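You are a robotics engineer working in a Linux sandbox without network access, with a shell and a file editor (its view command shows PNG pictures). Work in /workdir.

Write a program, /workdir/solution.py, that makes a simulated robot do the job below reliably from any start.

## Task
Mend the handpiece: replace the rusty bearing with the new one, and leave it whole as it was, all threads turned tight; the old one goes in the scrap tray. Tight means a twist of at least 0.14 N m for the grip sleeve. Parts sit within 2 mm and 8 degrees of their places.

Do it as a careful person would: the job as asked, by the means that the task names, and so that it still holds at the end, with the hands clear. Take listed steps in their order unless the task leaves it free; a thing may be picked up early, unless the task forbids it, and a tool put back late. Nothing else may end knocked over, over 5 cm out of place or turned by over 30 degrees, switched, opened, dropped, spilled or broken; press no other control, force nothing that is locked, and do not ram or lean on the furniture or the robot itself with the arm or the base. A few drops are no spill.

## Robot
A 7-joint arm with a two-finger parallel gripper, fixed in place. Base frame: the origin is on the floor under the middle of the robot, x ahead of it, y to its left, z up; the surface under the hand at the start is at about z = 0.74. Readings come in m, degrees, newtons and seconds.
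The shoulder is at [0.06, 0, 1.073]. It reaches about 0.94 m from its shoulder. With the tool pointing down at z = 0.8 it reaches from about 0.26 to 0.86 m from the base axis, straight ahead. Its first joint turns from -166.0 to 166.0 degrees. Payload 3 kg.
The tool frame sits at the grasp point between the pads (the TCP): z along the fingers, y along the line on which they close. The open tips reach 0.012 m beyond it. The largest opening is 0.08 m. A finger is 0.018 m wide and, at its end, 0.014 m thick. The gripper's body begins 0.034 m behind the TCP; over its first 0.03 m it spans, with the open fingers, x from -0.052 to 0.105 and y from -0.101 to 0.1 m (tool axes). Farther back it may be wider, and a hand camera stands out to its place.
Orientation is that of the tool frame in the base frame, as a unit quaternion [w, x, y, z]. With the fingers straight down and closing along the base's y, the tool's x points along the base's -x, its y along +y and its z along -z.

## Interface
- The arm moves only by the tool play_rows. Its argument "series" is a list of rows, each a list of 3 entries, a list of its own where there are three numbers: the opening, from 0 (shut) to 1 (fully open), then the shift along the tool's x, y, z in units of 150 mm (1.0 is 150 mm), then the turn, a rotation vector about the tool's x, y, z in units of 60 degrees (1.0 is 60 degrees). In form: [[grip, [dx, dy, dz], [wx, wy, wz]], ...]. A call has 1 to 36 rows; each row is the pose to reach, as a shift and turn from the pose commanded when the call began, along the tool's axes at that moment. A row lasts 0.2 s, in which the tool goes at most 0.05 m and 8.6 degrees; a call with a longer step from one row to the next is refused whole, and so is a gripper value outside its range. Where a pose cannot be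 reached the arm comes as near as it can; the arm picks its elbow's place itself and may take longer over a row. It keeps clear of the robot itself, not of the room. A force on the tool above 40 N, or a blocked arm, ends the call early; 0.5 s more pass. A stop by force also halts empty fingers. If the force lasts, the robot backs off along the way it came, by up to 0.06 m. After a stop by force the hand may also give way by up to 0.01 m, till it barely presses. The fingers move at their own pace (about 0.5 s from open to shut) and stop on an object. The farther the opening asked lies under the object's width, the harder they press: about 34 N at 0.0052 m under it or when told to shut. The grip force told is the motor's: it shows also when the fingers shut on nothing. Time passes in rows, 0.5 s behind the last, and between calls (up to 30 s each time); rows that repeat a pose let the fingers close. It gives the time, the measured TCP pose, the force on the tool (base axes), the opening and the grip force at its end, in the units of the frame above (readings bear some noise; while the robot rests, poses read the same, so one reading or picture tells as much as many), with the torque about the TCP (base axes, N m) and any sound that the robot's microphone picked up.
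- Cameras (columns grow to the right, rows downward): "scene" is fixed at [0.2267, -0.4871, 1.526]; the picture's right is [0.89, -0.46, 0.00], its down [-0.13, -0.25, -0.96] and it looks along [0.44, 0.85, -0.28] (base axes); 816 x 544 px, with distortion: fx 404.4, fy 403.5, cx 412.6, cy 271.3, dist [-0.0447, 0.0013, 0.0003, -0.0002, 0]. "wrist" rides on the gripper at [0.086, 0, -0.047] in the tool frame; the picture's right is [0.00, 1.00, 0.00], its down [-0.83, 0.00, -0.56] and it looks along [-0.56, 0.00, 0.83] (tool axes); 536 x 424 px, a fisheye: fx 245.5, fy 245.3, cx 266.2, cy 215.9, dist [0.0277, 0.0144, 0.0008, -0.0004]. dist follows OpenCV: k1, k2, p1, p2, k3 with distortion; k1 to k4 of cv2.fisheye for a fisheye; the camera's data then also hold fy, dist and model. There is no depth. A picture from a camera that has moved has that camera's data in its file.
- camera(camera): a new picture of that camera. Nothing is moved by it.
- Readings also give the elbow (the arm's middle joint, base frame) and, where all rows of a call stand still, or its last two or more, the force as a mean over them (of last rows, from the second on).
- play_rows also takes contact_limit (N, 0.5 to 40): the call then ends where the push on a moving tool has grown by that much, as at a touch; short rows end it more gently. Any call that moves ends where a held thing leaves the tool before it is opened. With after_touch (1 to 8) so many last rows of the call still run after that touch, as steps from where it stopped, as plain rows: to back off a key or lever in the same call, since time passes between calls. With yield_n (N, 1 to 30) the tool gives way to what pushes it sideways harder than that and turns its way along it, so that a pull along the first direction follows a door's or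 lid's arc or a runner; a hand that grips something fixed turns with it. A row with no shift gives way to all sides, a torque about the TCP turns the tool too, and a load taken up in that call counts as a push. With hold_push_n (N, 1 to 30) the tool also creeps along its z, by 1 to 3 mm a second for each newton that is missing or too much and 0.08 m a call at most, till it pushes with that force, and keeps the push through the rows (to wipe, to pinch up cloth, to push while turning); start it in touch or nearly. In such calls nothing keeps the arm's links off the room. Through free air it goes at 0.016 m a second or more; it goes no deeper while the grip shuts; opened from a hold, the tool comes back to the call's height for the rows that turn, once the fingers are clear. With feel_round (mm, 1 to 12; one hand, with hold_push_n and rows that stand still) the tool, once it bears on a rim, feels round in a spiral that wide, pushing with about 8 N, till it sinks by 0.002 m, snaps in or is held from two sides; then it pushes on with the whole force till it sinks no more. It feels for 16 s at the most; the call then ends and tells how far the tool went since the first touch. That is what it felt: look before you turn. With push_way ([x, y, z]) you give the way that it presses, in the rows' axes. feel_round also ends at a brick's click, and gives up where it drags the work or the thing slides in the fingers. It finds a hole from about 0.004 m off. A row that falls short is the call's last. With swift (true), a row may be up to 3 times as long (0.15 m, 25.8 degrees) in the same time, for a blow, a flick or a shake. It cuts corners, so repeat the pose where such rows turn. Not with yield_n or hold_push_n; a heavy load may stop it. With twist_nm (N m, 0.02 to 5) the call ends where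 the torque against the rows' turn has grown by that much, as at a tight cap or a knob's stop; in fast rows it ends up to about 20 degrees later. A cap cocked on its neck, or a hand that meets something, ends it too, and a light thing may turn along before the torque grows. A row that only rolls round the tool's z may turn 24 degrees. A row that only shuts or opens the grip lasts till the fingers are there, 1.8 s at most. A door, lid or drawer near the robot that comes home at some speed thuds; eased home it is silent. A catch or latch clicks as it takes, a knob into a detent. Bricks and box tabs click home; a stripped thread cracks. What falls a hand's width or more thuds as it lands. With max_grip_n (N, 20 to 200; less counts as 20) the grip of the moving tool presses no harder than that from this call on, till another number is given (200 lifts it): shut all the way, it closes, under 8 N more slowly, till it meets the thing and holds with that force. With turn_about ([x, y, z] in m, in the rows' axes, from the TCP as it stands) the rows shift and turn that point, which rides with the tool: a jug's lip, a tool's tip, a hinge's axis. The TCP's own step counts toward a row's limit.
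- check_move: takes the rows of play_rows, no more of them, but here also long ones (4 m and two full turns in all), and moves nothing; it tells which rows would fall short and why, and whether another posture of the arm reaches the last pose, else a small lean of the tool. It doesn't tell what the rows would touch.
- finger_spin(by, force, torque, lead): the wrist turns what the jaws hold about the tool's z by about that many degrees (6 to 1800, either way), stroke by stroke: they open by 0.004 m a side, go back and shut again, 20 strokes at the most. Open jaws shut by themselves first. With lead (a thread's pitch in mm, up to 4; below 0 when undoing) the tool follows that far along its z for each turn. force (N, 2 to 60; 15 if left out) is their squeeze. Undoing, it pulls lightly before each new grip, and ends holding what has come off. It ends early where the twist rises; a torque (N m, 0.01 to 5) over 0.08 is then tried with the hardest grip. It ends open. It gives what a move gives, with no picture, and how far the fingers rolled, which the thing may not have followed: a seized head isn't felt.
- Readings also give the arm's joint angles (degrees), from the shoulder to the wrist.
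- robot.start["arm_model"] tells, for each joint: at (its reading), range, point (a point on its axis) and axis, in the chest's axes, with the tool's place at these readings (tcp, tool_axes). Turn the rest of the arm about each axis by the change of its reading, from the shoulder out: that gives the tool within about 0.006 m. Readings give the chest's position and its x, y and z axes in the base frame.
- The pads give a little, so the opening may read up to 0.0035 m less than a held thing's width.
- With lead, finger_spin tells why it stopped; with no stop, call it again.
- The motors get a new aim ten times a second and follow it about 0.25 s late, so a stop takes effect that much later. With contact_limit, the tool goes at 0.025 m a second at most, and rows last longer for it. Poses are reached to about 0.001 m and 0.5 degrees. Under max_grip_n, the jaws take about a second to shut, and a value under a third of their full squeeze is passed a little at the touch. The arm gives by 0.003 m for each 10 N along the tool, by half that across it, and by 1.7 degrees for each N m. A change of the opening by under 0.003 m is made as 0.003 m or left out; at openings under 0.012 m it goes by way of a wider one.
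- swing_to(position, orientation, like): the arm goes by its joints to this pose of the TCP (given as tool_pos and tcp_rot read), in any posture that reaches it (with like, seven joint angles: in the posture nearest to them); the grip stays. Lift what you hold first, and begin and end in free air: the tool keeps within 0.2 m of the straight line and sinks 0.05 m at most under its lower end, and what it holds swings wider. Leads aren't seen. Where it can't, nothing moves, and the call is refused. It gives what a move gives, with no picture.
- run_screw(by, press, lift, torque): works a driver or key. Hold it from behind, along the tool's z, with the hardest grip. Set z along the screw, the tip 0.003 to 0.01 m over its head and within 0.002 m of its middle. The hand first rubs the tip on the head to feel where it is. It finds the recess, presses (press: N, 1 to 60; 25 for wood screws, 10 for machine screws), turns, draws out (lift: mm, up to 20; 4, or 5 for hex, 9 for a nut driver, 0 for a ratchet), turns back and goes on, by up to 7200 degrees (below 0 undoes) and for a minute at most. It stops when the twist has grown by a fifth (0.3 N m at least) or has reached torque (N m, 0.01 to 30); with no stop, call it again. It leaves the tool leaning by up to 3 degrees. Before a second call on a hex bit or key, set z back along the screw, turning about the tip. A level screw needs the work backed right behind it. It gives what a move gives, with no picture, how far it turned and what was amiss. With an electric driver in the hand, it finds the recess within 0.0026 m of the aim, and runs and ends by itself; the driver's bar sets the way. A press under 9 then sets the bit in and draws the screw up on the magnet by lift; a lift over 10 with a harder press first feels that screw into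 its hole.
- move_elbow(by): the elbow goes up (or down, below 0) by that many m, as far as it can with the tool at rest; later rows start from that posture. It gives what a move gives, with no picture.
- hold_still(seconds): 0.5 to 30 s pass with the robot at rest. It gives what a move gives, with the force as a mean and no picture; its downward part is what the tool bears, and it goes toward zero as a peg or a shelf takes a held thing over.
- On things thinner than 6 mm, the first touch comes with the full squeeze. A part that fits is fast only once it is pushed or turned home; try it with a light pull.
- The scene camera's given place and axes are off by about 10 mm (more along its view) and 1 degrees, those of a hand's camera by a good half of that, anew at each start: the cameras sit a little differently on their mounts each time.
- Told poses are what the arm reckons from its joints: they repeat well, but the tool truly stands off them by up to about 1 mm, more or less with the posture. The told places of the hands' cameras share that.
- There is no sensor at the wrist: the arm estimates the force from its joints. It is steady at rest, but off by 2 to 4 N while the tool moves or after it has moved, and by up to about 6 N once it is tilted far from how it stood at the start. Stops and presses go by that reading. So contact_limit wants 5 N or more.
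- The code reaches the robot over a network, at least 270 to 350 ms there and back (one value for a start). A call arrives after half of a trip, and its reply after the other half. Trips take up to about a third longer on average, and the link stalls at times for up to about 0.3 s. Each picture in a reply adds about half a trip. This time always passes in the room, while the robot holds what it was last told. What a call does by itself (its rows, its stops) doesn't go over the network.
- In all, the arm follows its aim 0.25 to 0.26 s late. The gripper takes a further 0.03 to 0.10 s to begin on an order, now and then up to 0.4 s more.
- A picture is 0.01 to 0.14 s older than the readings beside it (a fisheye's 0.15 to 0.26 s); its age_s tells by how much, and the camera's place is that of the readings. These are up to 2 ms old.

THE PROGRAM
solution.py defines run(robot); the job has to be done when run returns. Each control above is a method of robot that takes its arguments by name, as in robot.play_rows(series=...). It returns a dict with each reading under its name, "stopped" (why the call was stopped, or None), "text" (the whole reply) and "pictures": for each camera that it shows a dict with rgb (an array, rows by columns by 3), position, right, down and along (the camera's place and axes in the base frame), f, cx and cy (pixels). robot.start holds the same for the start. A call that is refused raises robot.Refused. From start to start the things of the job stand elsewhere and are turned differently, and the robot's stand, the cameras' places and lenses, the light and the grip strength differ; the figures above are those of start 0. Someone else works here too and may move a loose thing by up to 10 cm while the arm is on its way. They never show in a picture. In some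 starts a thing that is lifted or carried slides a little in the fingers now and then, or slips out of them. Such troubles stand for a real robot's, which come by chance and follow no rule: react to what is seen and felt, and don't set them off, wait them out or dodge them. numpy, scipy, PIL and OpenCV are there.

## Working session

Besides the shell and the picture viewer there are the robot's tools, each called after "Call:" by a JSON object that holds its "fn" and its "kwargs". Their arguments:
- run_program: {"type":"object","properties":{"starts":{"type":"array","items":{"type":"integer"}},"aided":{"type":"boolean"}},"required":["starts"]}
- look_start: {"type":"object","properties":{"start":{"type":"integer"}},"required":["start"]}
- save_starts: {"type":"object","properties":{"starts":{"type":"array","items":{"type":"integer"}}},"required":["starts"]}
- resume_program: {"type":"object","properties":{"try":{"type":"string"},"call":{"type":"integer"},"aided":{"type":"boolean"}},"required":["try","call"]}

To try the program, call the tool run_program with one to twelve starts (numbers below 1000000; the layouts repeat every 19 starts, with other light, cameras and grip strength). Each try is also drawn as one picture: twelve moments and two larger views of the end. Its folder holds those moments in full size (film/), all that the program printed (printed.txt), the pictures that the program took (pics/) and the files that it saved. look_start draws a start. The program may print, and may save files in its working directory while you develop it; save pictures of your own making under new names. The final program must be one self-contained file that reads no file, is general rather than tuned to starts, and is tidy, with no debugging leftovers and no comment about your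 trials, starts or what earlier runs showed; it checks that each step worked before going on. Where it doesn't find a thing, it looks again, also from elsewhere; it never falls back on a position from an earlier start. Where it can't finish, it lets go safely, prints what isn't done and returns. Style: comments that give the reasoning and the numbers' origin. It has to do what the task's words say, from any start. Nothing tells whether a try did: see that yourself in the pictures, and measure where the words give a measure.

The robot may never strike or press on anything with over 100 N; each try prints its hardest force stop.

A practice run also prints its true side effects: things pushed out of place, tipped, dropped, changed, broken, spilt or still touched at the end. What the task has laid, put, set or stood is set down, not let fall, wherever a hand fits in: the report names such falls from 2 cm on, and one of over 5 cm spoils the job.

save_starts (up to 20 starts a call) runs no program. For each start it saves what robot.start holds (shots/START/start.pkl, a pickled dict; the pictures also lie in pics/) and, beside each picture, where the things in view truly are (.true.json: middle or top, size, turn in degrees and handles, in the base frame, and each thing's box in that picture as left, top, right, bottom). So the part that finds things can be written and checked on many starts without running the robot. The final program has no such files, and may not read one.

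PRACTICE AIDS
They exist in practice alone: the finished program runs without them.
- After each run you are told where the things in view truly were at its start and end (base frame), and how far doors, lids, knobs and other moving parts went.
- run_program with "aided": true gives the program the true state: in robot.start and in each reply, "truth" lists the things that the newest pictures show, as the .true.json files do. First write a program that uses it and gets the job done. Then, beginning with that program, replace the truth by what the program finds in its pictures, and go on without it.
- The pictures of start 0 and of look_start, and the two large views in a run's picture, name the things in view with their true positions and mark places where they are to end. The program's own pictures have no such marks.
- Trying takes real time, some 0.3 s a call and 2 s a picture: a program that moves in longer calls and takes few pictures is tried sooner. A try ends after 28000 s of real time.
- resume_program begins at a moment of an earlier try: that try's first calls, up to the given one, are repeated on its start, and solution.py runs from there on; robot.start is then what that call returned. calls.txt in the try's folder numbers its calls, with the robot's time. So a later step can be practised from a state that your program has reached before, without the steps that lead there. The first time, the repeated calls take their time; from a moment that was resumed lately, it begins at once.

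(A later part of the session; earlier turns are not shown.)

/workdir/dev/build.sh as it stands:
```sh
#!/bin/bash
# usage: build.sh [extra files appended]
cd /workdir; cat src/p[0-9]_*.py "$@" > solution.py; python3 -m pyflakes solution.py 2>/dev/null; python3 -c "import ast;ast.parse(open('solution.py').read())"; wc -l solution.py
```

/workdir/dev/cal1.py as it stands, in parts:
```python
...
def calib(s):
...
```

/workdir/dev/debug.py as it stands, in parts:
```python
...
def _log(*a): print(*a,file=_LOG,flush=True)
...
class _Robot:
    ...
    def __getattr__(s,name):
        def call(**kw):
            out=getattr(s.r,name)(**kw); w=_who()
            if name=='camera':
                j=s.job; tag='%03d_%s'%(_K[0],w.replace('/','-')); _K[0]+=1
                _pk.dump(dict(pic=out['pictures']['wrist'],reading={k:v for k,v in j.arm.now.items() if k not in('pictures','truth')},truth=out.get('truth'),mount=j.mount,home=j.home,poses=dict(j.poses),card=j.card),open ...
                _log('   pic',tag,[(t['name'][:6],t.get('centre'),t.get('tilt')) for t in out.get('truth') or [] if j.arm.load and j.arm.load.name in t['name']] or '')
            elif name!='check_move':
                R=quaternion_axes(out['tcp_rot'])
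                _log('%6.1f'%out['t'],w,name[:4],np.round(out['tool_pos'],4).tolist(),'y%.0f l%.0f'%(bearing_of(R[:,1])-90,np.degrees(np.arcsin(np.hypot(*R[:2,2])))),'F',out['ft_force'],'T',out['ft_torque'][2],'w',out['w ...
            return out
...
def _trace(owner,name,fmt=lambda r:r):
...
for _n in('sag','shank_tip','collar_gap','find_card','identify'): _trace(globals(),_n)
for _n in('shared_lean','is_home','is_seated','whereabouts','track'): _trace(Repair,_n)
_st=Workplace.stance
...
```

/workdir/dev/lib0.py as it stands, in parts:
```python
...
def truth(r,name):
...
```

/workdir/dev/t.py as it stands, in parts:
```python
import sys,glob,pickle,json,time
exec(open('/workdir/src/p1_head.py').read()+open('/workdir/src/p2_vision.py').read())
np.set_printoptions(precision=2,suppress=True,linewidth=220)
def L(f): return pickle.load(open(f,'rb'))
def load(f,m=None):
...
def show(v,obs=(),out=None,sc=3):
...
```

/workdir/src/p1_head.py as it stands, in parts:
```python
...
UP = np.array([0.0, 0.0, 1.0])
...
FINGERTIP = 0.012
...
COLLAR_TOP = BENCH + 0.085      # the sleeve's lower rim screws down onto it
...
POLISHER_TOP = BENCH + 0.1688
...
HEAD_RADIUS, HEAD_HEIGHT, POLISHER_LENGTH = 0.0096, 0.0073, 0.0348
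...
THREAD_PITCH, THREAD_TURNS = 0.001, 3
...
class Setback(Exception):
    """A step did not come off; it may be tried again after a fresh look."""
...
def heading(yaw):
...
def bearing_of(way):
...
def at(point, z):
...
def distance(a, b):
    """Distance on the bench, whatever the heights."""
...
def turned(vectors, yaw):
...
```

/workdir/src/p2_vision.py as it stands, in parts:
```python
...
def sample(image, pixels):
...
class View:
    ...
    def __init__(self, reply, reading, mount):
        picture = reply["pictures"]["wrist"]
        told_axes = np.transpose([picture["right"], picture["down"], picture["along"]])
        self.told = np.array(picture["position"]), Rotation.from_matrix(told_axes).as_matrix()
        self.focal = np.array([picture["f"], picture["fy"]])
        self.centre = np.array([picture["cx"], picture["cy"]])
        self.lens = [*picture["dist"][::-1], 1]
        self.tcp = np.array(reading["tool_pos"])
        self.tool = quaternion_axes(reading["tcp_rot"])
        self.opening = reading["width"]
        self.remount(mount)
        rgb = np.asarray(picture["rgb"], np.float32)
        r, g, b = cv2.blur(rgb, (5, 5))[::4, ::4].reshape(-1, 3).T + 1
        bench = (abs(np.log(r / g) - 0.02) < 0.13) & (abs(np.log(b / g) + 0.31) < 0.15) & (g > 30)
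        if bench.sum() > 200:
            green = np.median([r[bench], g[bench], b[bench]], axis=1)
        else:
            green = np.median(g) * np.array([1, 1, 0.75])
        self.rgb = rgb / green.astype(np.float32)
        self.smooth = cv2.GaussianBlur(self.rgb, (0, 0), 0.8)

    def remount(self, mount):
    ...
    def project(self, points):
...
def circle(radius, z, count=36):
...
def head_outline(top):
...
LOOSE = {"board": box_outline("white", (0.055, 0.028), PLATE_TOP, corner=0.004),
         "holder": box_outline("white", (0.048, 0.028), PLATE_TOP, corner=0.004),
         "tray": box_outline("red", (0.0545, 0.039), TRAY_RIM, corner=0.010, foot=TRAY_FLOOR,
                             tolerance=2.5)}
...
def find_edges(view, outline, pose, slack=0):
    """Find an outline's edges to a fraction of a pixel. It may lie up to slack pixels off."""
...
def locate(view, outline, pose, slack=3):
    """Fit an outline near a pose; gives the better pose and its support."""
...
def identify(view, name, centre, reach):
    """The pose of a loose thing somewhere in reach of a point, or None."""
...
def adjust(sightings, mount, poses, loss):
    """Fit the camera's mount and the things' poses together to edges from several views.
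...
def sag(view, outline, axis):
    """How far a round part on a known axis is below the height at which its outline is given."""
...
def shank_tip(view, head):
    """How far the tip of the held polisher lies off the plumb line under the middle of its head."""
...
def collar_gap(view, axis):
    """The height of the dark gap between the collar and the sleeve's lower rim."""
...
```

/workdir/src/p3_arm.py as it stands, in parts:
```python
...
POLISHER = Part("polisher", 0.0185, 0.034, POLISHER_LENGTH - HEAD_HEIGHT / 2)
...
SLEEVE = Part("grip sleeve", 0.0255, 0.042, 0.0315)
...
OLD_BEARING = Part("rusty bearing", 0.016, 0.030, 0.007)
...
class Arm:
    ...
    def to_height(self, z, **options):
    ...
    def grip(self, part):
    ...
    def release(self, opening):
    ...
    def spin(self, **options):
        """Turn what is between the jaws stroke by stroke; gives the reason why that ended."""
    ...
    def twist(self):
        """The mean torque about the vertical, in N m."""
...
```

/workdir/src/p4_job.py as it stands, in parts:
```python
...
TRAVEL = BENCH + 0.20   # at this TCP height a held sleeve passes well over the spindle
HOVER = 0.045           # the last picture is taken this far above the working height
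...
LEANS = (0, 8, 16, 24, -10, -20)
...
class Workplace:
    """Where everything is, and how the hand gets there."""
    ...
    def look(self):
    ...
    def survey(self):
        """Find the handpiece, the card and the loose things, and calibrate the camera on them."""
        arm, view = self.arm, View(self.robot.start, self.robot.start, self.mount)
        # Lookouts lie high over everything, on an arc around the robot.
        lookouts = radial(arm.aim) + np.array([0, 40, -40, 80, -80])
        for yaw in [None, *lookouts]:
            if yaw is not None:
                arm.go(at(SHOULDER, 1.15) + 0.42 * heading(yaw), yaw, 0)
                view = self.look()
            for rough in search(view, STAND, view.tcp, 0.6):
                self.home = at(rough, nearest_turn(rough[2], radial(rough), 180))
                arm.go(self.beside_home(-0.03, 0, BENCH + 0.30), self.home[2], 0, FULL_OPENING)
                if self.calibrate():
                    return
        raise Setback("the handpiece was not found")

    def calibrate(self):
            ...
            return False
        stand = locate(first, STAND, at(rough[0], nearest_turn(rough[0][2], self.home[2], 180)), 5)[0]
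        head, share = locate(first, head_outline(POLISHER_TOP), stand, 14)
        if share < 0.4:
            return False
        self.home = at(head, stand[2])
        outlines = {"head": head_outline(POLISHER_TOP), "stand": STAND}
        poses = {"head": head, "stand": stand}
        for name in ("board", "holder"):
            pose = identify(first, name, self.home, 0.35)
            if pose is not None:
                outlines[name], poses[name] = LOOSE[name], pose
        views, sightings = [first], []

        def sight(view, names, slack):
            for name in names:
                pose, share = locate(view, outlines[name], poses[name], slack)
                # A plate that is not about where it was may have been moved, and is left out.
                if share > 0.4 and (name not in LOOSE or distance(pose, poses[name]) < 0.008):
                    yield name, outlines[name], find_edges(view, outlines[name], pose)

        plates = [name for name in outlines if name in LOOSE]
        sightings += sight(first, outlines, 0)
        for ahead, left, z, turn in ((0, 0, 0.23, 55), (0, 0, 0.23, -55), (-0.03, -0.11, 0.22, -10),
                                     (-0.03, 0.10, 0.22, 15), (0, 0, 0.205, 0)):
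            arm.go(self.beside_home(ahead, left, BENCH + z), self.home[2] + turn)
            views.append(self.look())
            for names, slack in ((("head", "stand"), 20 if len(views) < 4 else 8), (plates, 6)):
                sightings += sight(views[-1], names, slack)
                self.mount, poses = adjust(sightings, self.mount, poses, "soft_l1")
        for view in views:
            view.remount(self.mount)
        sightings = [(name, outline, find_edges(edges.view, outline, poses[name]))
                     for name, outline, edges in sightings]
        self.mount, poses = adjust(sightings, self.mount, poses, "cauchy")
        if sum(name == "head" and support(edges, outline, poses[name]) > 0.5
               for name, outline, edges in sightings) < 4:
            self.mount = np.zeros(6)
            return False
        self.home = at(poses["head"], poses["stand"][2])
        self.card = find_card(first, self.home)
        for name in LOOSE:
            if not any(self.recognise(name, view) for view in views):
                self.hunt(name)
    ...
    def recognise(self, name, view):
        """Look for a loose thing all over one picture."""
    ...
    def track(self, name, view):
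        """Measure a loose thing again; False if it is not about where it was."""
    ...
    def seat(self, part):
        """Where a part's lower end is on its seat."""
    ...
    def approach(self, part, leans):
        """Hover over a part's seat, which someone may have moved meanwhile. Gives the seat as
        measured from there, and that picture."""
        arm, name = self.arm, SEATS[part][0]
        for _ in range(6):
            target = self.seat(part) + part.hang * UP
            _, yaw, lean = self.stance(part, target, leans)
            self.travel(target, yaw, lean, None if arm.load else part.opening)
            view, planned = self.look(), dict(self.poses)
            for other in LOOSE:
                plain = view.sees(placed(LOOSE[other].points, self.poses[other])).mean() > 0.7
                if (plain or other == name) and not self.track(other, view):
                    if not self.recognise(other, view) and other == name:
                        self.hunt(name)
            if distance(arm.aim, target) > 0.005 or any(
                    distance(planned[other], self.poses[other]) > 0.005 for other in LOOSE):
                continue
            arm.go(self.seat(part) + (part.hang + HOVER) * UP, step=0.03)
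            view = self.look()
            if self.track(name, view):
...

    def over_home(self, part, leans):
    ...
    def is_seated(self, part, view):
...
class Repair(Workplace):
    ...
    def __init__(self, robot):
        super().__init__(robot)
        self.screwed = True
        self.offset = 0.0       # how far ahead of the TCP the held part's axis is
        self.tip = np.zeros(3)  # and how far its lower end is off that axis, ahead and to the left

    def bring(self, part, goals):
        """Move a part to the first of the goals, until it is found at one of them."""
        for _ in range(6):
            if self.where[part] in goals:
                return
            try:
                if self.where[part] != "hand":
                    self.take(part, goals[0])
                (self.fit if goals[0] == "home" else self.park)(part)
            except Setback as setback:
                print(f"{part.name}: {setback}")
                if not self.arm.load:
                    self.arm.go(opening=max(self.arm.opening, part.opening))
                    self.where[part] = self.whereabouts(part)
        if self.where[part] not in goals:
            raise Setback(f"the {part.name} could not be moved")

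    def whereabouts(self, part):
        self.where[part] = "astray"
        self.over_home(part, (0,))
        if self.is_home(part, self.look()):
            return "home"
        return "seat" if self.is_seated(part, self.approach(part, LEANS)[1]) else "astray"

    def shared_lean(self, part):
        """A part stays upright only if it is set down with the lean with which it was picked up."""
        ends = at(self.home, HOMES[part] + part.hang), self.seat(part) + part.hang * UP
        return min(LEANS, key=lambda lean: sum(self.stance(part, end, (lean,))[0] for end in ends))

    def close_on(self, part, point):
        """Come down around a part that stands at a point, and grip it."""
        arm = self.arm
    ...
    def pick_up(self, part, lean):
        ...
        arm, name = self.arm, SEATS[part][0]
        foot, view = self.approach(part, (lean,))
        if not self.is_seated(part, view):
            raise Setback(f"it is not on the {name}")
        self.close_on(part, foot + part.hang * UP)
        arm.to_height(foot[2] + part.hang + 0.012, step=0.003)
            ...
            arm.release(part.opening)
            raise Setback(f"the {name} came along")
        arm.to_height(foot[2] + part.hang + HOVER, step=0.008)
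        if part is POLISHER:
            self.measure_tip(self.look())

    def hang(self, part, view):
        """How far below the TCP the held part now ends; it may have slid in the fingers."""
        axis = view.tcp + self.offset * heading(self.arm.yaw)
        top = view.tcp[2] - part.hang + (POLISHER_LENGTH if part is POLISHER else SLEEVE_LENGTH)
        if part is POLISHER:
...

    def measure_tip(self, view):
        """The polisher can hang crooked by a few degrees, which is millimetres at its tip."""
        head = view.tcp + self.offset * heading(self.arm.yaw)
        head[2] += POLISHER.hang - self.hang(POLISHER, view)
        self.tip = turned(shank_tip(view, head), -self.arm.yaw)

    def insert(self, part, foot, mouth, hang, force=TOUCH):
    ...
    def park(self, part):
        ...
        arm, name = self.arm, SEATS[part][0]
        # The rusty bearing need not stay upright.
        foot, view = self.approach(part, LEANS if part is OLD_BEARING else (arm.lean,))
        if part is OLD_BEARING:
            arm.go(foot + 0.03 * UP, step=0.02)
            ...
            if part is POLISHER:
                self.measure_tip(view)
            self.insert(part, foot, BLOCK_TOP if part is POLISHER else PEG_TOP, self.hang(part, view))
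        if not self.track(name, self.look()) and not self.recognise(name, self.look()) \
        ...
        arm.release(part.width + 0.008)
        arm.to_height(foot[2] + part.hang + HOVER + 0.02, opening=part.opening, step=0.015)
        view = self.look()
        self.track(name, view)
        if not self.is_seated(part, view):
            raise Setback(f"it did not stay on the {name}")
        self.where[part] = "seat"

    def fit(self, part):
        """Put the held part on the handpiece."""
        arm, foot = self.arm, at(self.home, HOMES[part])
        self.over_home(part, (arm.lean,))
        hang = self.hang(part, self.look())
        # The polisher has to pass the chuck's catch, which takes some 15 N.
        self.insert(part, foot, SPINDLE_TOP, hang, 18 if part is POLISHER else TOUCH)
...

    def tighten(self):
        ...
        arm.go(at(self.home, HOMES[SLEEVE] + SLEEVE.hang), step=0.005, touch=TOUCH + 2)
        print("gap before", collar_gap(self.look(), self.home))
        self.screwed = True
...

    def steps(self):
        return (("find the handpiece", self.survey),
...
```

View /tmp/m.png

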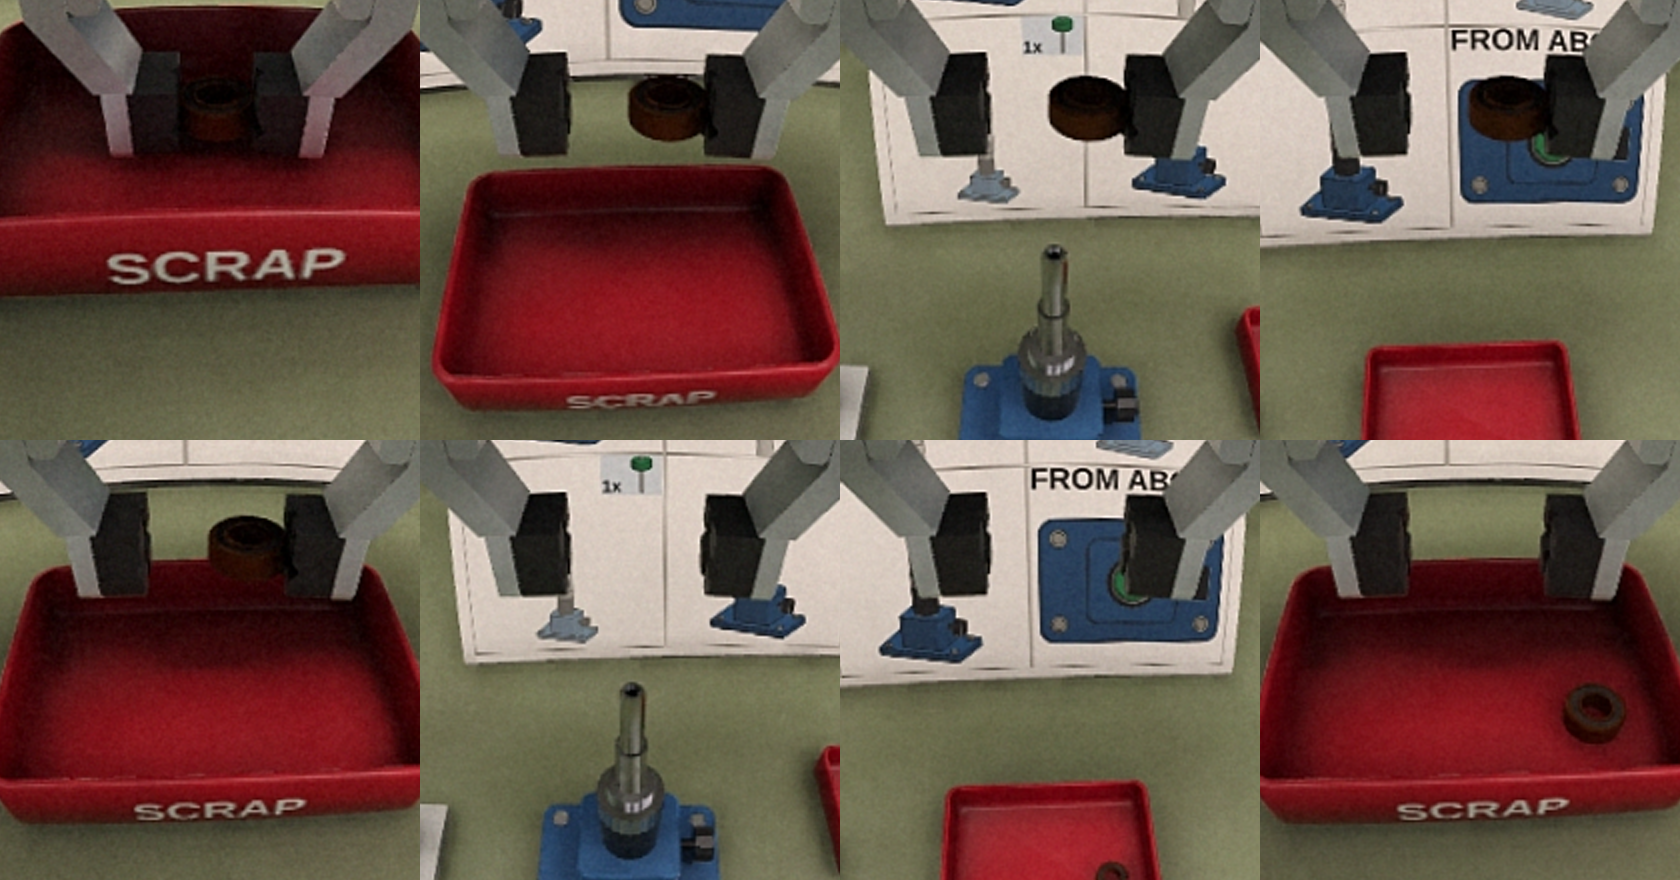

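```bash
cd /workdir && grep -n "" runs/014_start7/calls.txt | sed -n '108,122p' | cut -c1-200; cat > solution.py <<'E'
import numpy as np, cv2
def run(robot):
    k=[0]; ims=[]
    def pic():
        ims.append(robot.camera(camera="wrist")["pictures"]["wrist"]["rgb"][::-1,::-1,::-1][60:280,165:375])
    def go(o,dz,**kw):
        r=robot.play_rows(series=[[o/0.08,[0,0,dz/0.15/2],[0,0,0]],[o/0.08,[0,0,dz/0.15],[0,0,0]],[o/0.08,[0,0,dz/0.15],[0,0,0]]],**kw); print(r["t"],r["width"],r["tool_pos"],r["text"][-150:] if "heard" in r["text"] else "")
    pic()
    go(0.024,0); pic()
    go(0.030,-0.025); pic()
    go(0,0); pic()
    go(0,0.025); go(0.024,0); go(0.03,-0.025); pic()
    cv2.imwrite("m.png",cv2.resize(np.hstack(ims),None,fx=1.5,fy=1.5))
E
```

```text
108:108 259.8 s camera
109:109 261.4 s play_rows
110:110 263.4 s play_rows
111:111 263.7 s camera
112:112 265.3 s play_rows
113:113 267.2 s play_rows
114:114 267.6 s camera
115:115 269.0 s play_rows
116:116 271.1 s play_rows
117:117 273.1 s play_rows
118:118 273.4 s camera
119:119 276.2 s play_rows
120:120 276.5 s camera
121:121 278.8 s play_rows
122:122 279.1 s camera
```

Call:
{"fn": "resume_program", "kwargs": {"try": "014_start7", "call": 111}}

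```text
start 7: the program ran to its end; ended at 275 s after 11 calls; force stops 0; side effects: none; picture: runs/015_start7/film.png
truly, at the start (base frame, m): new bearing middle [0.51, -0.037, 0.765], turned -62.0 degrees; grip sleeve middle [0.608, 0.0, 0.853], turned -90.0 degrees; rubber polisher middle [0.608, 0.0, 0.892], turned -90.0 degrees; scrap tray top [0.635, -0.171, 0.744], turned -87.0 degrees; bearing holder middle [0.521, -0.059, 0.753], turned -62.0 degrees; scrap tray middle [0.635, -0.171, 0.751], turned -87.0 degrees
truly, at the end (base frame, m): new bearing middle [0.51, -0.037, 0.765], turned -62.0 degrees; grip sleeve middle [0.607, 0.186, 0.778], turned 57.0 degrees; rubber polisher middle [0.608, 0.132, 0.767], turned -130.0 degrees; rusty bearing middle [0.634, -0.171, 0.747], turned -90.0 degrees; scrap tray top [0.635, -0.171, 0.744], turned -87.0 degrees; scrap tray middle [0.635, -0.171, 0.751], turned -87.0 degrees; bearing holder middle [0.521, -0.059, 0.753], turned -62.0 degrees; leaflet middle [0.857, -0.085, 0.873], turned -87.0 degrees; parts board middle [0.608, 0.16, 0.754], turned -90.0 degrees; spindle oil bottle middle [1.01, -0.36, 0.79], turned -98.0 degrees
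265.8 0.0238 [0.6342, -0.1712, 0.7584] 
267.7 0.03 [0.6344, -0.1709, 0.7835] 
269.8 0.016 [0.6345, -0.1708, 0.7833] 
271.8 0.016 [0.6341, -0.1707, 0.7584] 
273.4 0.0238 [0.634, -0.1707, 0.7585] 
274.8 0.0296 [0.6338, -0.1709, 0.7835]
```

```bash
cd /workdir && cat > /tmp/a.py <<'E'
exec(open('/workdir/dev/t.py').read())
ims=[]
for k in ('007','008','009','010','043','044','045'):
    v=load(glob.glob(f'runs/014_start7/{k}_*.pkl')[0]); 
    head=v.tcp.copy(); top=v.tcp[2]+HEAD_HEIGHT/2
    s=sag(v,head_outline(top),head); head[2]-=s
    t=shank_tip(v,head); yaw=bearing_of(v.tool[:,1])-90
    print(k,round(s*1e3,1),turned(t,-yaw)*1e3)
    plumb=head-(POLISHER_LENGTH-HEAD_HEIGHT/2)*UP
    im=show(v,[(v.project(plumb),(0,0,255)),(v.project(plumb+t),(0,255,255)),(v.project(head+circle(HEAD_RADIUS,HEAD_HEIGHT/2,16)),(255,0,255))],sc=5)[::-1,::-1]
    ims.append(im[400:1000,1250:1490])
cv2.imwrite('/tmp/m.png',np.hstack(ims))
E
python3 /tmp/a.py
```

```text
007 0.8 [-0.1 -0.4 -0. ]
008 1.6 [-4.9 -0.8 -0. ]
009 1.6 [-0.5 -1.  -0. ]
010 1.6 [ 0.1 -1.4 -0. ]
043 0.8 [ 2.3 -3.8  0. ]
044 0.4 [ 0.7 -1.4  0. ]
045 0.6 [-0.1 -0.8  0. ]
```

View /tmp/m.png

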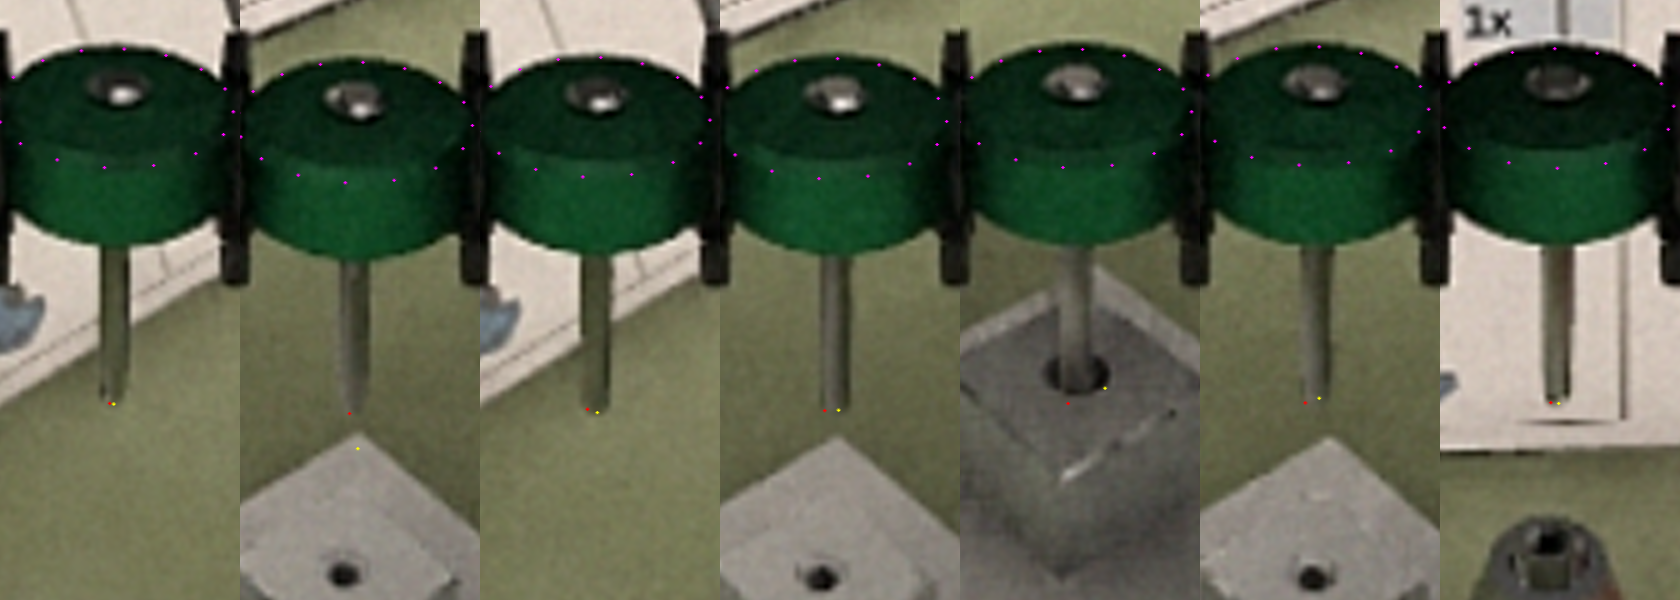

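```bash
cd /workdir && ls runs/012_start2/*.pkl | xargs -n1 basename | tr '\n' ' '; python3 - <<'E'
import pickle
d=pickle.load(open('/tmp/calib.pkl','rb')); print(type(d), list(d)[:3], d[list(d)[0]])
E
ls dev
```

```text
000_cal.pkl 001_cal.pkl 002_cal.pkl 003_cal.pkl 004_cal.pkl 005_cal.pkl 006_cal.pkl 007_pre.pkl 008_grip.pkl 009_lift.pkl 010_carried.pkl 011_above.pkl 012_above.pkl 013_parked.pkl 014_pre.pkl 015_pre.pkl 016_spun.pkl 017_lift.pkl 018_carried.pkl 019_above.pkl 020_above.pkl 021_parked.pkl 022_pre.pkl 023_pre.pkl 024_grip.pkl 025_drop.pkl 026_drop.pkl 027_drop.pkl 028_drop.pkl <class 'dict'> ['012_start2', '012_start4', '012_start7'] (array([-3.40006844e-03, -1.86702727e-03, -2.58211839e-03, -2.45286859e-03,
       -2.17706267e-04,  2.50741019e-03,  8.08347434e-01,  5.03047144e-02,
       -1.57079633e+00,  8.08552536e-01,  2.10028385e-01, -1.56899601e+00,
        7.62987198e-01, -1.31333014e-01, -1.48831940e+00,  6.97209192e-02,
       -1.99902699e-02, -5.54686387e-02]), {'new bearing': {'name': 'new bearing', 'centre': [0.76, -0.107, 0.765], 'size': [0.017, 0.017, 0.006], 'yaw': -85.0, 'tilt': 0, 'foot_top_z': [0.762, 0.768]}, 'grip sleeve': {'name': 'grip sleeve', 'centre': [0.808, 0.05, 0.853], 'size': [0.027, 0.027, 0.057], 'yaw': -90.0, 'tilt': 0, 'foot_top_z': [0.825, 0.882]}, 'rubber polisher': {'name': 'rubber polisher', 'centre': [0.808, 0.05, 0.892], 'size': [0.019, 0.019, 0.035], 'yaw': -90.0, 'tilt': 0, 'foot_top_z': [0.874, 0.909]}, 'scrap tray': {'name': 'scrap tray', 'centre': [0.91, -0.041, 0.751], 'size': [0.11, 0.08, 0.022], 'yaw': -94.0, 'tilt': 0, 'foot_top_z': [0.74, 0.762]}, 'parts board': {'name': 'parts board', 'centre': [0.808, 0.21, 0.754], 'size': [0.11, 0.056, 0.028], 'yaw': -90.0, 'tilt': 0, 'foot_top_z': [0.74, 0.768]}, 'bearing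 holder': {'name': 'bearing holder', 'centre': [0.762, -0.131, 0.753], 'size': [0.096, 0.056, 0.027], 'yaw': -85.0, 'tilt': 0, 'foot_top_z': [0.74, 0.767]}, 'leaflet': {'name': 'leaflet', 'centre': [1.114, -0.007, 0.873], 'size': [0.42, 0.193, 0.265], 'yaw': -83.0, 'tilt': 0, 'foot_top_z': [0.74, 1.005]}})
base.py
build.sh
cal1.py
cam0.py
core1.py
crop.py
debug.py
e1.py
e2.py
e3.py
e4.py
e5.py
e6.py
e7.py
e8.py
e9.py
lib0.py
mont.py
t.py
vis1.py
zoom.py
```

```bash
cd /workdir && cat > /tmp/tip.py <<'E'
def shank_tip2(sightings):
    """How far the tip of the held polisher lies ahead of and left of the plumb line under its head.
    A sighting is a view and the head's middle. The shank mirrors the bench and is faint against
    it, so pictures with different backgrounds are pooled."""
    offsets, length = np.arange(-0.004, 0.0041, 0.0002), POLISHER_LENGTH - HEAD_HEIGHT / 2

    def rod(view, head, ahead, left, share):
        """How much the 3 mm shank differs from both its flanks, at a share of its length."""
        tips = turned(np.stack(np.broadcast_arrays(ahead, left, -length), axis=-1), view.yaw)
        points = head + np.asarray(share)[..., None] * tips
        one, other, *inner = (sample(view.rgb, view.project(points + off * view.tool[:, 1]))
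                              for off in (-0.0024, 0.0024, -0.001, 0, 0.001))
        return np.mean([np.minimum(abs(c - one).sum(-1), abs(c - other).sum(-1)) for c in inner], 0)

    stretch = np.linspace(0.55, 0.88, 8)
    left = offsets[sum(rod(*seen, 0, offsets[:, None], stretch).mean(axis=1) for seen in sightings).argmax()]
    # Seen aslant from above, a tip that swings ahead makes the shank look shorter. It ends where
    # its contrast has faded halfway to that of the bare background.
    runs = 0
    for seen in sightings:
        bare = np.median(rod(*seen, 0, left + np.array([[-0.005], [0.005]]), stretch + 0.2))
        full = max(np.median(rod(*seen, 0, left, stretch)), 1.2 * bare)
        runs = runs + np.cumsum(np.minimum(rod(*seen, offsets[::-1], left, 1), full) - (full + bare) / 2)
    return np.array([offsets[::-1][np.argmax(runs)] - BIAS, left, 0])
BIAS=0
E
cat > /tmp/a.py <<'E'
exec(open('/workdir/dev/t.py').read()); exec(open('/tmp/tip.py').read())
C=L('/tmp/calib.pkl')
def one(v):
    v.yaw=bearing_of(v.tool[:,1])-90
    head=v.tcp.copy(); top=v.tcp[2]+HEAD_HEIGHT/2
    head[2]-=sag(v,head_outline(top),head)
    return v,head
sets=[[load(glob.glob(f'runs/014_start7/{k}_*.pkl')[0]) for k in ks] for ks in (('007','008'),('009','010'),('044','045'))]
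for r in C:
    sets.append([load(f,C[r][0][:6]) for f in sorted(glob.glob(f'runs/{r}/*.pkl'))[9:13]])
for vs in sets:
    S=[one(v) for v in vs]
    print(vs[0].file[5:16],'old',[turned(shank_tip(*s),-s[0].yaw)[:2].round(4)*1e3 for s in S].__str__().replace('array',''),'\n      new',[shank_tip2([s])[:2].round(4)*1e3 for s in S].__str__().replace('array',''),'pool',shank_tip2(S)[:2]*1e3,[v.truth.get('rubber polisher',{}).get('tilt') for v in vs])
E
python3 /tmp/a.py
```

```text
014_start7/ old [([-0.1, -0.4]), ([-4.9, -0.8])] 
      new [([ 1. , -0.4]), ([ 4. , -0.8])] pool [ 4.  -0.4] [None, None]
014_start7/ old [([-0.5, -1. ]), ([ 0.1, -1.4])] 
      new [([-0.2, -1. ]), ([ 0.8, -1.4])] pool [ 0.2 -1.2] [None, None]
014_start7/ old [([ 0.7, -1.4]), ([-0.1, -0.8])] 
      new [([ 1.4, -1.4]), ([ 0.2, -0.8])] pool [ 0.4 -0.8] [None, None]
012_start2/ old [([-0.3,  0.8]), ([ 1.7, -3.4]), ([-0.3,  0.2]), ([2.3, 0.4])] 
      new [([4. , 0.8]), ([ 4. , -3.4]), ([0. , 0.2]), ([3.2, 0.4])] pool [4.  0.8] [1, 1, 1, 1]
012_start4/ old [([1.5, 1.8]), ([1.5, 2.2]), ([1.7, 2. ]), ([3.1, 1.2])] 
      new [([1.2, 1.8]), ([1.2, 2.2]), ([2.2, 2. ]), ([4. , 1.4])] pool [1.4 1.8] [3, 3, 3, 3]
012_start7/ old [([-0.3,  0.2]), ([0.9, 1. ]), ([-0.3, -0. ]), ([1.5, 1. ])] 
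      new [([0.2, 0.2]), ([4., 1.]), ([-0.2,  0. ]), ([0.8, 0.8])] pool [0.2 0.2] [0, 1, 1, 1]
012_start9/ old [([2.1, 0.4]), ([-0.1,  0.2]), ([-0.7, -0.2]), ([-4.9,  0.6])] 
      new [([2.8, 0.6]), ([0.2, 0.4]), ([-0.8,  0. ]), ([3.4, 0.6])] pool [2.2 0.4] [0, 0, 0, 0]
012_start10 old [([0.1, 1. ]), ([0.5, 0.2]), ([-0.1, -0. ]), ([3.1, 0.4])] 
      new [([2., 1.]), ([0.8, 0.2]), ([0.4, 0.4]), ([0.6, 0.8])] pool [1.  0.4] [1, 1, 1, 1]
012_start13 old [([0.3, 1.6]), ([0.1, 1. ]), ([-0.1,  0.8]), ([0.9, 1.4])] 
      new [([0.2, 1.6]), ([0.6, 1. ]), ([0. , 0.8]), ([1. , 1.4])] pool [0.4 1.4] [1, 2, 2, 2]
012_start15 old [([-0.1, -0.4]), ([ 0.3, -1. ]), ([-0.1, -0.6]), ([ 0.3, -0.2])] 
      new [([ 0.2, -0.4]), ([ 0.4, -1. ]), ([ 0.2, -0.4]), ([ 1.2, -0.2])] pool [ 0.4 -0.6] [1, 1, 1, 1]
012_start17 old [([-0.5,  0.4]), ([0.1, 0.4]), ([-0.7,  0.2]), ([1.9, 0.2])] 
      new [([0. , 0.4]), ([0.6, 0.2]), ([-0.4,  0.2]), ([2.8, 0.2])] pool [0.4 0.2] [0, 1, 1, 1]
```

```bash
cd /workdir && python3 - <<'E'
p='src/p4_job.py'; s=open(p).read()
def rep(a,b):
    global s
    assert s.count(a)==1,(s.count(a),a)
    s=s.replace(a,b)
rep('''        for name in ("board", "holder"):
            pose = identify(first, name, self.home, 0.35)
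            if pose is not None:
                outlines[name], poses[name] = LOOSE[name], pose
        views, sightings = [first], []
''','''        views, sightings = [first], []
''')
rep('''        plates = [name for name in outlines if name in LOOSE]
        sightings += sight(first, outlines, 0)
''','''        sightings += sight(first, outlines, 0)
''')
rep('''            for names, slack in ((("head", "stand"), 20 if len(views) < 4 else 8), (plates, 6)):
                sightings += sight(views[-1], names, slack)
                self.mount, poses = adjust(sightings, self.mount, poses, "soft_l1")
        for view in views:
            view.remount(self.mount)
        sightings = [(name, outline, find_edges(edges.view, outline, poses[name]))
                     for name, outline, edges in sightings]
        self.mount, poses = adjust(sightings, self.mount, poses, "cauchy")
''','''            sightings += sight(views[-1], outlines, 20 if len(views) < 4 else 8)
            self.mount, poses = adjust(sightings, self.mount, poses, "soft_l1")
        for view in views:
            view.remount(self.mount)
        # Now the plates can be told apart by their size, and their sharp edges refine the fit.
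        for name in ("board", "holder"):
            if any(self.recognise(name, view) for view in views):
                outlines[name], poses[name] = LOOSE[name], self.poses[name]
        for slack, loss in ((3, "soft_l1"), (0, "cauchy")):
            sightings = [seen for view in views for seen in sight(view, outlines, slack)]
            self.mount, poses = adjust(sightings, self.mount, poses, loss)
''')
rep('''        """Hover over a part's seat, which someone may have moved meanwhile. Gives the seat as
        measured from there, and that picture."""''','''        """Hover over a part's seat, which someone may have moved meanwhile, and measure it anew.
        Gives the pictures from travel height and from close by."""''')
rep('''            view = self.look()
            if self.track(name, view):
                return self.seat(part), view
''','''            close = self.look()
            if self.track(name, close):
                return view, close
''')
rep('''        foot, view = self.approach(part, (lean,))
        if not self.is_seated(part, view):
            raise Setback(f"it is not on the {name}")
''','''        if not self.is_seated(part, self.approach(part, (lean,))[1]):
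            raise Setback(f"it is not on the {name}")
        foot = self.seat(part)
''')
rep('''        arm.to_height(foot[2] + part.hang + HOVER, step=0.008)
        if part is POLISHER:
            self.measure_tip(self.look())
''','''        arm.to_height(foot[2] + part.hang + HOVER, step=0.008)
''')
rep('''    def measure_tip(self, view):
        """The polisher can hang crooked by a few degrees, which is millimetres at its tip."""
        head = view.tcp + self.offset * heading(self.arm.yaw)
        head[2] += POLISHER.hang - self.hang(POLISHER, view)
        self.tip = turned(shank_tip(view, head), -self.arm.yaw)
''','''    def measure_tip(self, *views):
        """The polisher can hang crooked by a few degrees, which is millimetres at its tip. Its
        shank is faint against some backgrounds, so only what two pictures agree on is believed."""
        tips = [np.zeros(3)]
        for view in views:
            head = view.tcp + self.offset * heading(view.yaw)
            head[2] += POLISHER.hang - self.hang(POLISHER, view)
            tips.append(turned(shank_tip(view, head), -view.yaw))
        self.tip = np.median(tips, axis=0)

    def look_from_above(self):
        self.arm.to_height(max(self.arm.aim[2], TRAVEL), step=0.025)
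        return self.look()
''')
rep('''        axis = view.tcp + self.offset * heading(self.arm.yaw)
''','''        axis = view.tcp + self.offset * heading(view.yaw)
''')
rep('''        # The rusty bearing need not stay upright.
        foot, view = self.approach(part, LEANS if part is OLD_BEARING else (arm.lean,))
''','''        before = self.look_from_above() if part is POLISHER else None
        # The rusty bearing need not stay upright.
        after, view = self.approach(part, LEANS if part is OLD_BEARING else (arm.lean,))
        foot = self.seat(part)
''')
rep('''                self.measure_tip(view)
''','''                self.measure_tip(before, after)
''')
rep('''        arm.to_height(foot[2] + part.hang + HOVER + 0.02, opening=part.opening, step=0.015)
        view = self.look()
        self.track(name, view)
        if not self.is_seated(part, view):
            raise Setback(f"it did not stay on the {name}")
''','''        rise = 0.028 if part is OLD_BEARING else HOVER + 0.02
        arm.to_height(foot[2] + part.hang + rise, opening=part.opening, step=0.015)
        view = self.look()
        self.track(name, view)
        if not self.is_seated(part, view):
            # A light part can cling to a pad; then the fingers close on it again.
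            arm.grip(part)
            raise Setback("it clung to a finger")
''')
rep('''        self.over_home(part, (arm.lean,))
        hang = self.hang(part, self.look())
''','''        before = self.look_from_above() if part is POLISHER else None
        self.over_home(part, (arm.lean,))
        after = self.look()
        if part is POLISHER:
            self.measure_tip(before, after)
        hang = self.hang(part, after)
''')
a=s.index('        print("gap before"'); b=s.index('    def steps(self)')
s=s[:a]+'''        self.screwed = True
        for _ in range(6):
            reason = arm.spin(by=1200, force=30, lead=1000 * THREAD_PITCH, torque=0.22)
            if "twist" in reason and collar_gap(self.look(), self.home) < 0.001:
                break
        else:
            raise Setback("the grip sleeve did not run down its thread")
        # The moving arm's torque estimate is too rough to be believed. At rest, though, its drop
        # as the fingers open is the twist that they held, to about 0.01 N m.
        twists = []
        for _ in range(14):
            arm.go(at(self.home, COLLAR_TOP + SLEEVE.hang + 0.001), self.home[2] + 20, 0, SLEEVE.opening)
            arm.grip(SLEEVE)
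            arm.go(yaw=arm.yaw - 40)
            loaded = arm.twist()
            arm.release(SLEEVE.opening)
            twists.append(round(loaded - arm.twist(), 2))
            if sum(t > 0.1 for t in twists) >= 3:
                break
        print("twists", twists)

    def press_polisher(self):
        """See that the polisher's head is as low as it was, and press it down if not."""
        arm = self.arm
        for force in (20, 28, 36, None):
            self.over_home(POLISHER, (0,))
            if sag(self.look(), head_outline(POLISHER_TOP), self.home) > -0.0015:
                return
            if force:
                arm.go(at(self.home, TRAVEL), opening=0)
                arm.to_height(POLISHER_TOP + FINGERTIP - 0.01, step=0.003, touch=force)
                arm.to_height(TRAVEL)
        raise Setback("the polisher stands too high")

'''+s[b:]
open(p,'w').write(s)
p='src/p2_vision.py'; s=open(p).read()
rep('''        self.opening = reading["width"]
''','''        self.yaw, self.opening = bearing_of(self.tool[:, 1]) - 90, reading["width"]
''')
open(p,'w').write(s)
p='dev/debug.py'; s=open(p).read()
rep("for _n in('shared_lean','is_home','is_seated','whereabouts','track'): _trace(Repair,_n)","""for _n in('shared_lean','is_home','is_seated','whereabouts'): _trace(Repair,_n)
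_tr=Workplace.track
def _track(self,name,view):
    old=self.poses[name].copy(); r=_tr(self,name,view)
    if not r or distance(old,self.poses[name])>0.0015: _log('     > track',name,r,np.round(old,4),np.round(locate(view,LOOSE[name],old)[0],4),round(locate(view,LOOSE[name],old)[1],2))
    return r
Workplace.track=_track""")
rep("(out['stopped'] or '')[:70]","(out['stopped'] or '').replace('the force on the tool changed by as much as was asked','touch').replace('stopped in ','')[:60]")
open(p,'w').write(s)
E
dev/build.sh dev/debug.py
```

```text
1161 solution.py
```

Call:
{"fn": "run_program", "kwargs": {"starts": [2,3,4,5,13,18]}}

```text
start 2: the program ran to its end; ended at 222 s after 82 calls; force stops 0; side effects: motor worn is still touched; picture: runs/016_start2/film.png
truly, at the start (base frame, m): new bearing middle [0.76, -0.107, 0.765], turned -85.0 degrees; grip sleeve middle [0.808, 0.05, 0.853], turned -90.0 degrees; rubber polisher middle [0.808, 0.05, 0.892], turned -90.0 degrees; scrap tray top [0.91, -0.041, 0.744], turned -94.0 degrees
truly, at the end (base frame, m): new bearing middle [0.76, -0.107, 0.765], turned -85.0 degrees; grip sleeve middle [0.81, 0.236, 0.778], turned 51.0 degrees; rubber polisher middle [0.808, 0.183, 0.767], turned -130.0 degrees; rusty bearing middle [0.941, -0.045, 0.981], turned -90.0 degrees; scrap tray top [0.911, -0.041, 0.744], turned -94.0 degrees; leaflet middle [1.114, -0.007, 0.873], turned -83.0 degrees; scrap tray middle [0.911, -0.041, 0.751], turned -94.0 degrees; bearing holder middle [0.762, -0.131, 0.753], turned -85.0 degrees; parts board middle [0.808, 0.211, 0.754], turned -90.0 degrees; spindle oil bottle middle [1.21, -0.31, 0.79], turned -98.0 degrees
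rusty bearing: the tray is no longer under it
rusty bearing: the arm fell short of a pose
rusty bearing: the arm fell short of a pose
rusty bearing: the arm fell short of a pose
rusty bearing: the arm fell short of a pose
rusty bearing: the arm fell short of a pose
Stopped: the rusty bearing could not be moved. Not done: scrap the rusty bearing; fit the new bearing; put on the grip sleeve; tighten the grip sleeve; put in the polisher; press the polisher home.
Traceback (most recent call last):
  File "solution.py", line 1159, in run
    try: _plain_run(r)
         ~~~~~~~~~~^^^
  File "solution.py", line 1104, in run
    repair.withdraw()
    ~~~~~~~~~~~~~~~^^
  File "solution.py", line 1090, in withdraw
    self.arm.to_height(max(self.arm.aim[2], BENCH + 0.28))
    ~~~~~~~~~~~~~~~~~~^^^^^^^^^^^^^^^^^^^^^^^^^^^^^^^^^^^^
  File "solution.py", line 524, in to_height
    return self.go(at(self.aim, z), **options)
           ~~~~~~~^^^^^^^^^^^^^^^^^^^^^^^^^^^^
  File "solution.py", line 512, in go
    raise Setback(self.now["stopped"] or "the arm fell short of a pose")
<run_path>.Setback: the arm fell short of a pose

start 3: the program ran to its end; ended at 580 s after 209 calls; force stops 0; side effects: none; picture: runs/016_start3/film.png
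truly, at the start (base frame, m): new bearing middle [0.468, 0.454, 0.765], turned -19.0 degrees; grip sleeve middle [0.395, 0.607, 0.853], turned -45.0 degrees; rubber polisher middle [0.395, 0.607, 0.892], turned -45.0 degrees; scrap tray top [0.591, 0.547, 0.744], turned -55.0 degrees; parts board middle [0.281, 0.72, 0.754], turned -45.0 degrees
truly, at the end (base frame, m): grip sleeve middle [0.395, 0.607, 0.853], turned -30.0 degrees; rubber polisher middle [0.395, 0.607, 0.892], turned -45.0 degrees; rusty bearing middle [0.599, 0.546, 0.747], turned -3.0 degrees; scrap tray top [0.598, 0.544, 0.744], turned -55.0 degrees; leaflet middle [0.437, 0.81, 0.873], turned -41.0 degrees; parts board middle [0.281, 0.721, 0.754], turned -45.0 degrees; bearing holder middle [0.491, 0.446, 0.753], turned -19.0 degrees; scrap tray middle [0.598, 0.544, 0.751], turned -55.0 degrees
rusty bearing: it clung to a finger
rusty bearing: it clung to a finger
twists [0.06, 0.1, 0.08, 0.09, 0.21, 0.22, -0.21, 0.2]
The handpiece is mended.

start 4: the program ran to its end; ended at 344 s after 151 calls; force stops 0; side effects: none; picture: runs/016_start4/film.png
truly, at the start (base frame, m): new bearing middle [0.485, 0.548, 0.765], turned -40.0 degrees; grip sleeve middle [0.395, 0.677, 0.853], turned -45.0 degrees; rubber polisher middle [0.395, 0.677, 0.892], turned -45.0 degrees; scrap tray top [0.543, 0.665, 0.744], turned 32.0 degrees
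truly, at the end (base frame, m): new bearing middle [0.395, 0.678, 0.861], turned -11.0 degrees; grip sleeve middle [0.264, 0.811, 0.778], turned 61.0 degrees; rubber polisher middle [0.302, 0.772, 0.767], turned 5.0 degrees; rusty bearing middle [0.542, 0.67, 0.747], turned -6.0 degrees; scrap tray top [0.541, 0.666, 0.744], turned 32.0 degrees; parts board middle [0.281, 0.791, 0.754], turned -45.0 degrees; scrap tray middle [0.541, 0.666, 0.751], turned 32.0 degrees; leaflet middle [0.655, 0.866, 0.873], turned -43.0 degrees
grip sleeve: it is not on the board
grip sleeve: it lies astray
grip sleeve: it lies astray
grip sleeve: it lies astray
grip sleeve: it lies astray
grip sleeve: it lies astray
Stopped: the grip sleeve could not be moved. Not done: put on the grip sleeve; tighten the grip sleeve; put in the polisher; press the polisher home.

start 5: the program ran to its end; ended at 458 s after 162 calls; force stops 0; side effects: none; picture: runs/016_start5/film.png
truly, at the start (base frame, m): new bearing middle [0.513, 0.483, 0.765], turned -31.0 degrees; grip sleeve middle [0.359, 0.571, 0.853], turned -45.0 degrees; rubber polisher middle [0.359, 0.571, 0.892], turned -45.0 degrees; scrap tray top [0.381, 0.4, 0.744], turned -146.0 degrees
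truly, at the end (base frame, m): grip sleeve middle [0.359, 0.571, 0.853], turned 137.0 degrees; rubber polisher middle [0.359, 0.571, 0.892], turned -45.0 degrees; rusty bearing middle [0.384, 0.402, 0.747], turned 34.0 degrees; scrap tray top [0.381, 0.4, 0.744], turned -146.0 degrees; leaflet middle [0.409, 0.786, 0.873], turned -48.0 degrees; parts board middle [0.246, 0.685, 0.754], turned -45.0 degrees; scrap tray middle [0.381, 0.4, 0.751], turned -146.0 degrees; bearing holder middle [0.534, 0.471, 0.753], turned -31.0 degrees
twists [0.3, 0.26, 0.27]
The handpiece is mended.

start 13: the program ran to its end; ended at 494 s after 174 calls; force stops 0; side effects: motor worn was dropped, not set down; picture: runs/016_start13/film.png
truly, at the start (base frame, m): new bearing middle [0.562, -0.079, 0.765], turned -74.0 degrees; grip sleeve middle [0.608, 0.0, 0.853], turned -90.0 degrees; rubber polisher middle [0.608, 0.0, 0.892], turned -90.0 degrees; scrap tray top [0.705, -0.028, 0.744], turned -105.0 degrees
truly, at the end (base frame, m): grip sleeve middle [0.608, 0.0, 0.853], turned 105.0 degrees; rubber polisher middle [0.608, 0.0, 0.892], turned -90.0 degrees; rusty bearing middle [0.558, -0.016, 0.748], turned 79.0 degrees; scrap tray top [0.705, -0.028, 0.744], turned -105.0 degrees; scrap tray middle [0.705, -0.028, 0.751], turned -105.0 degrees; bearing holder middle [0.569, -0.102, 0.753], turned -74.0 degrees; parts board middle [0.608, 0.16, 0.754], turned -90.0 degrees; leaflet middle [0.926, -0.051, 0.873], turned -94.0 degrees
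twists [0.11, 0.05, 0.16, 0.05, 0.1, 0.15]
The handpiece is mended.

start 18: the program ran to its end; ended at 450 s after 159 calls; force stops 0; side effects: none; picture: runs/016_start18/film.png
truly, at the start (base frame, m): new bearing middle [0.464, 0.506, 0.765], turned -17.0 degrees; grip sleeve middle [0.43, 0.642, 0.853], turned -45.0 degrees; rubber polisher middle [0.43, 0.642, 0.892], turned -45.0 degrees; scrap tray top [0.542, 0.63, 0.744], turned -81.0 degrees
truly, at the end (base frame, m): grip sleeve middle [0.43, 0.642, 0.853], turned -2.0 degrees; rubber polisher middle [0.43, 0.642, 0.895], turned -45.0 degrees; rusty bearing middle [0.545, 0.63, 0.747], turned 94.0 degrees; scrap tray top [0.542, 0.63, 0.744], turned -81.0 degrees; scrap tray middle [0.542, 0.63, 0.751], turned -81.0 degrees; bearing holder middle [0.487, 0.499, 0.753], turned -17.0 degrees; parts board middle [0.316, 0.755, 0.754], turned -45.0 degrees; leaflet middle [0.686, 0.813, 0.873], turned -34.0 degrees
twists [0.18, 0.14, 0.17]
polisher: the arm fell short of a pose
Stopped: the arm fell short of a pose. Not done: put in the polisher; press the polisher home.
```

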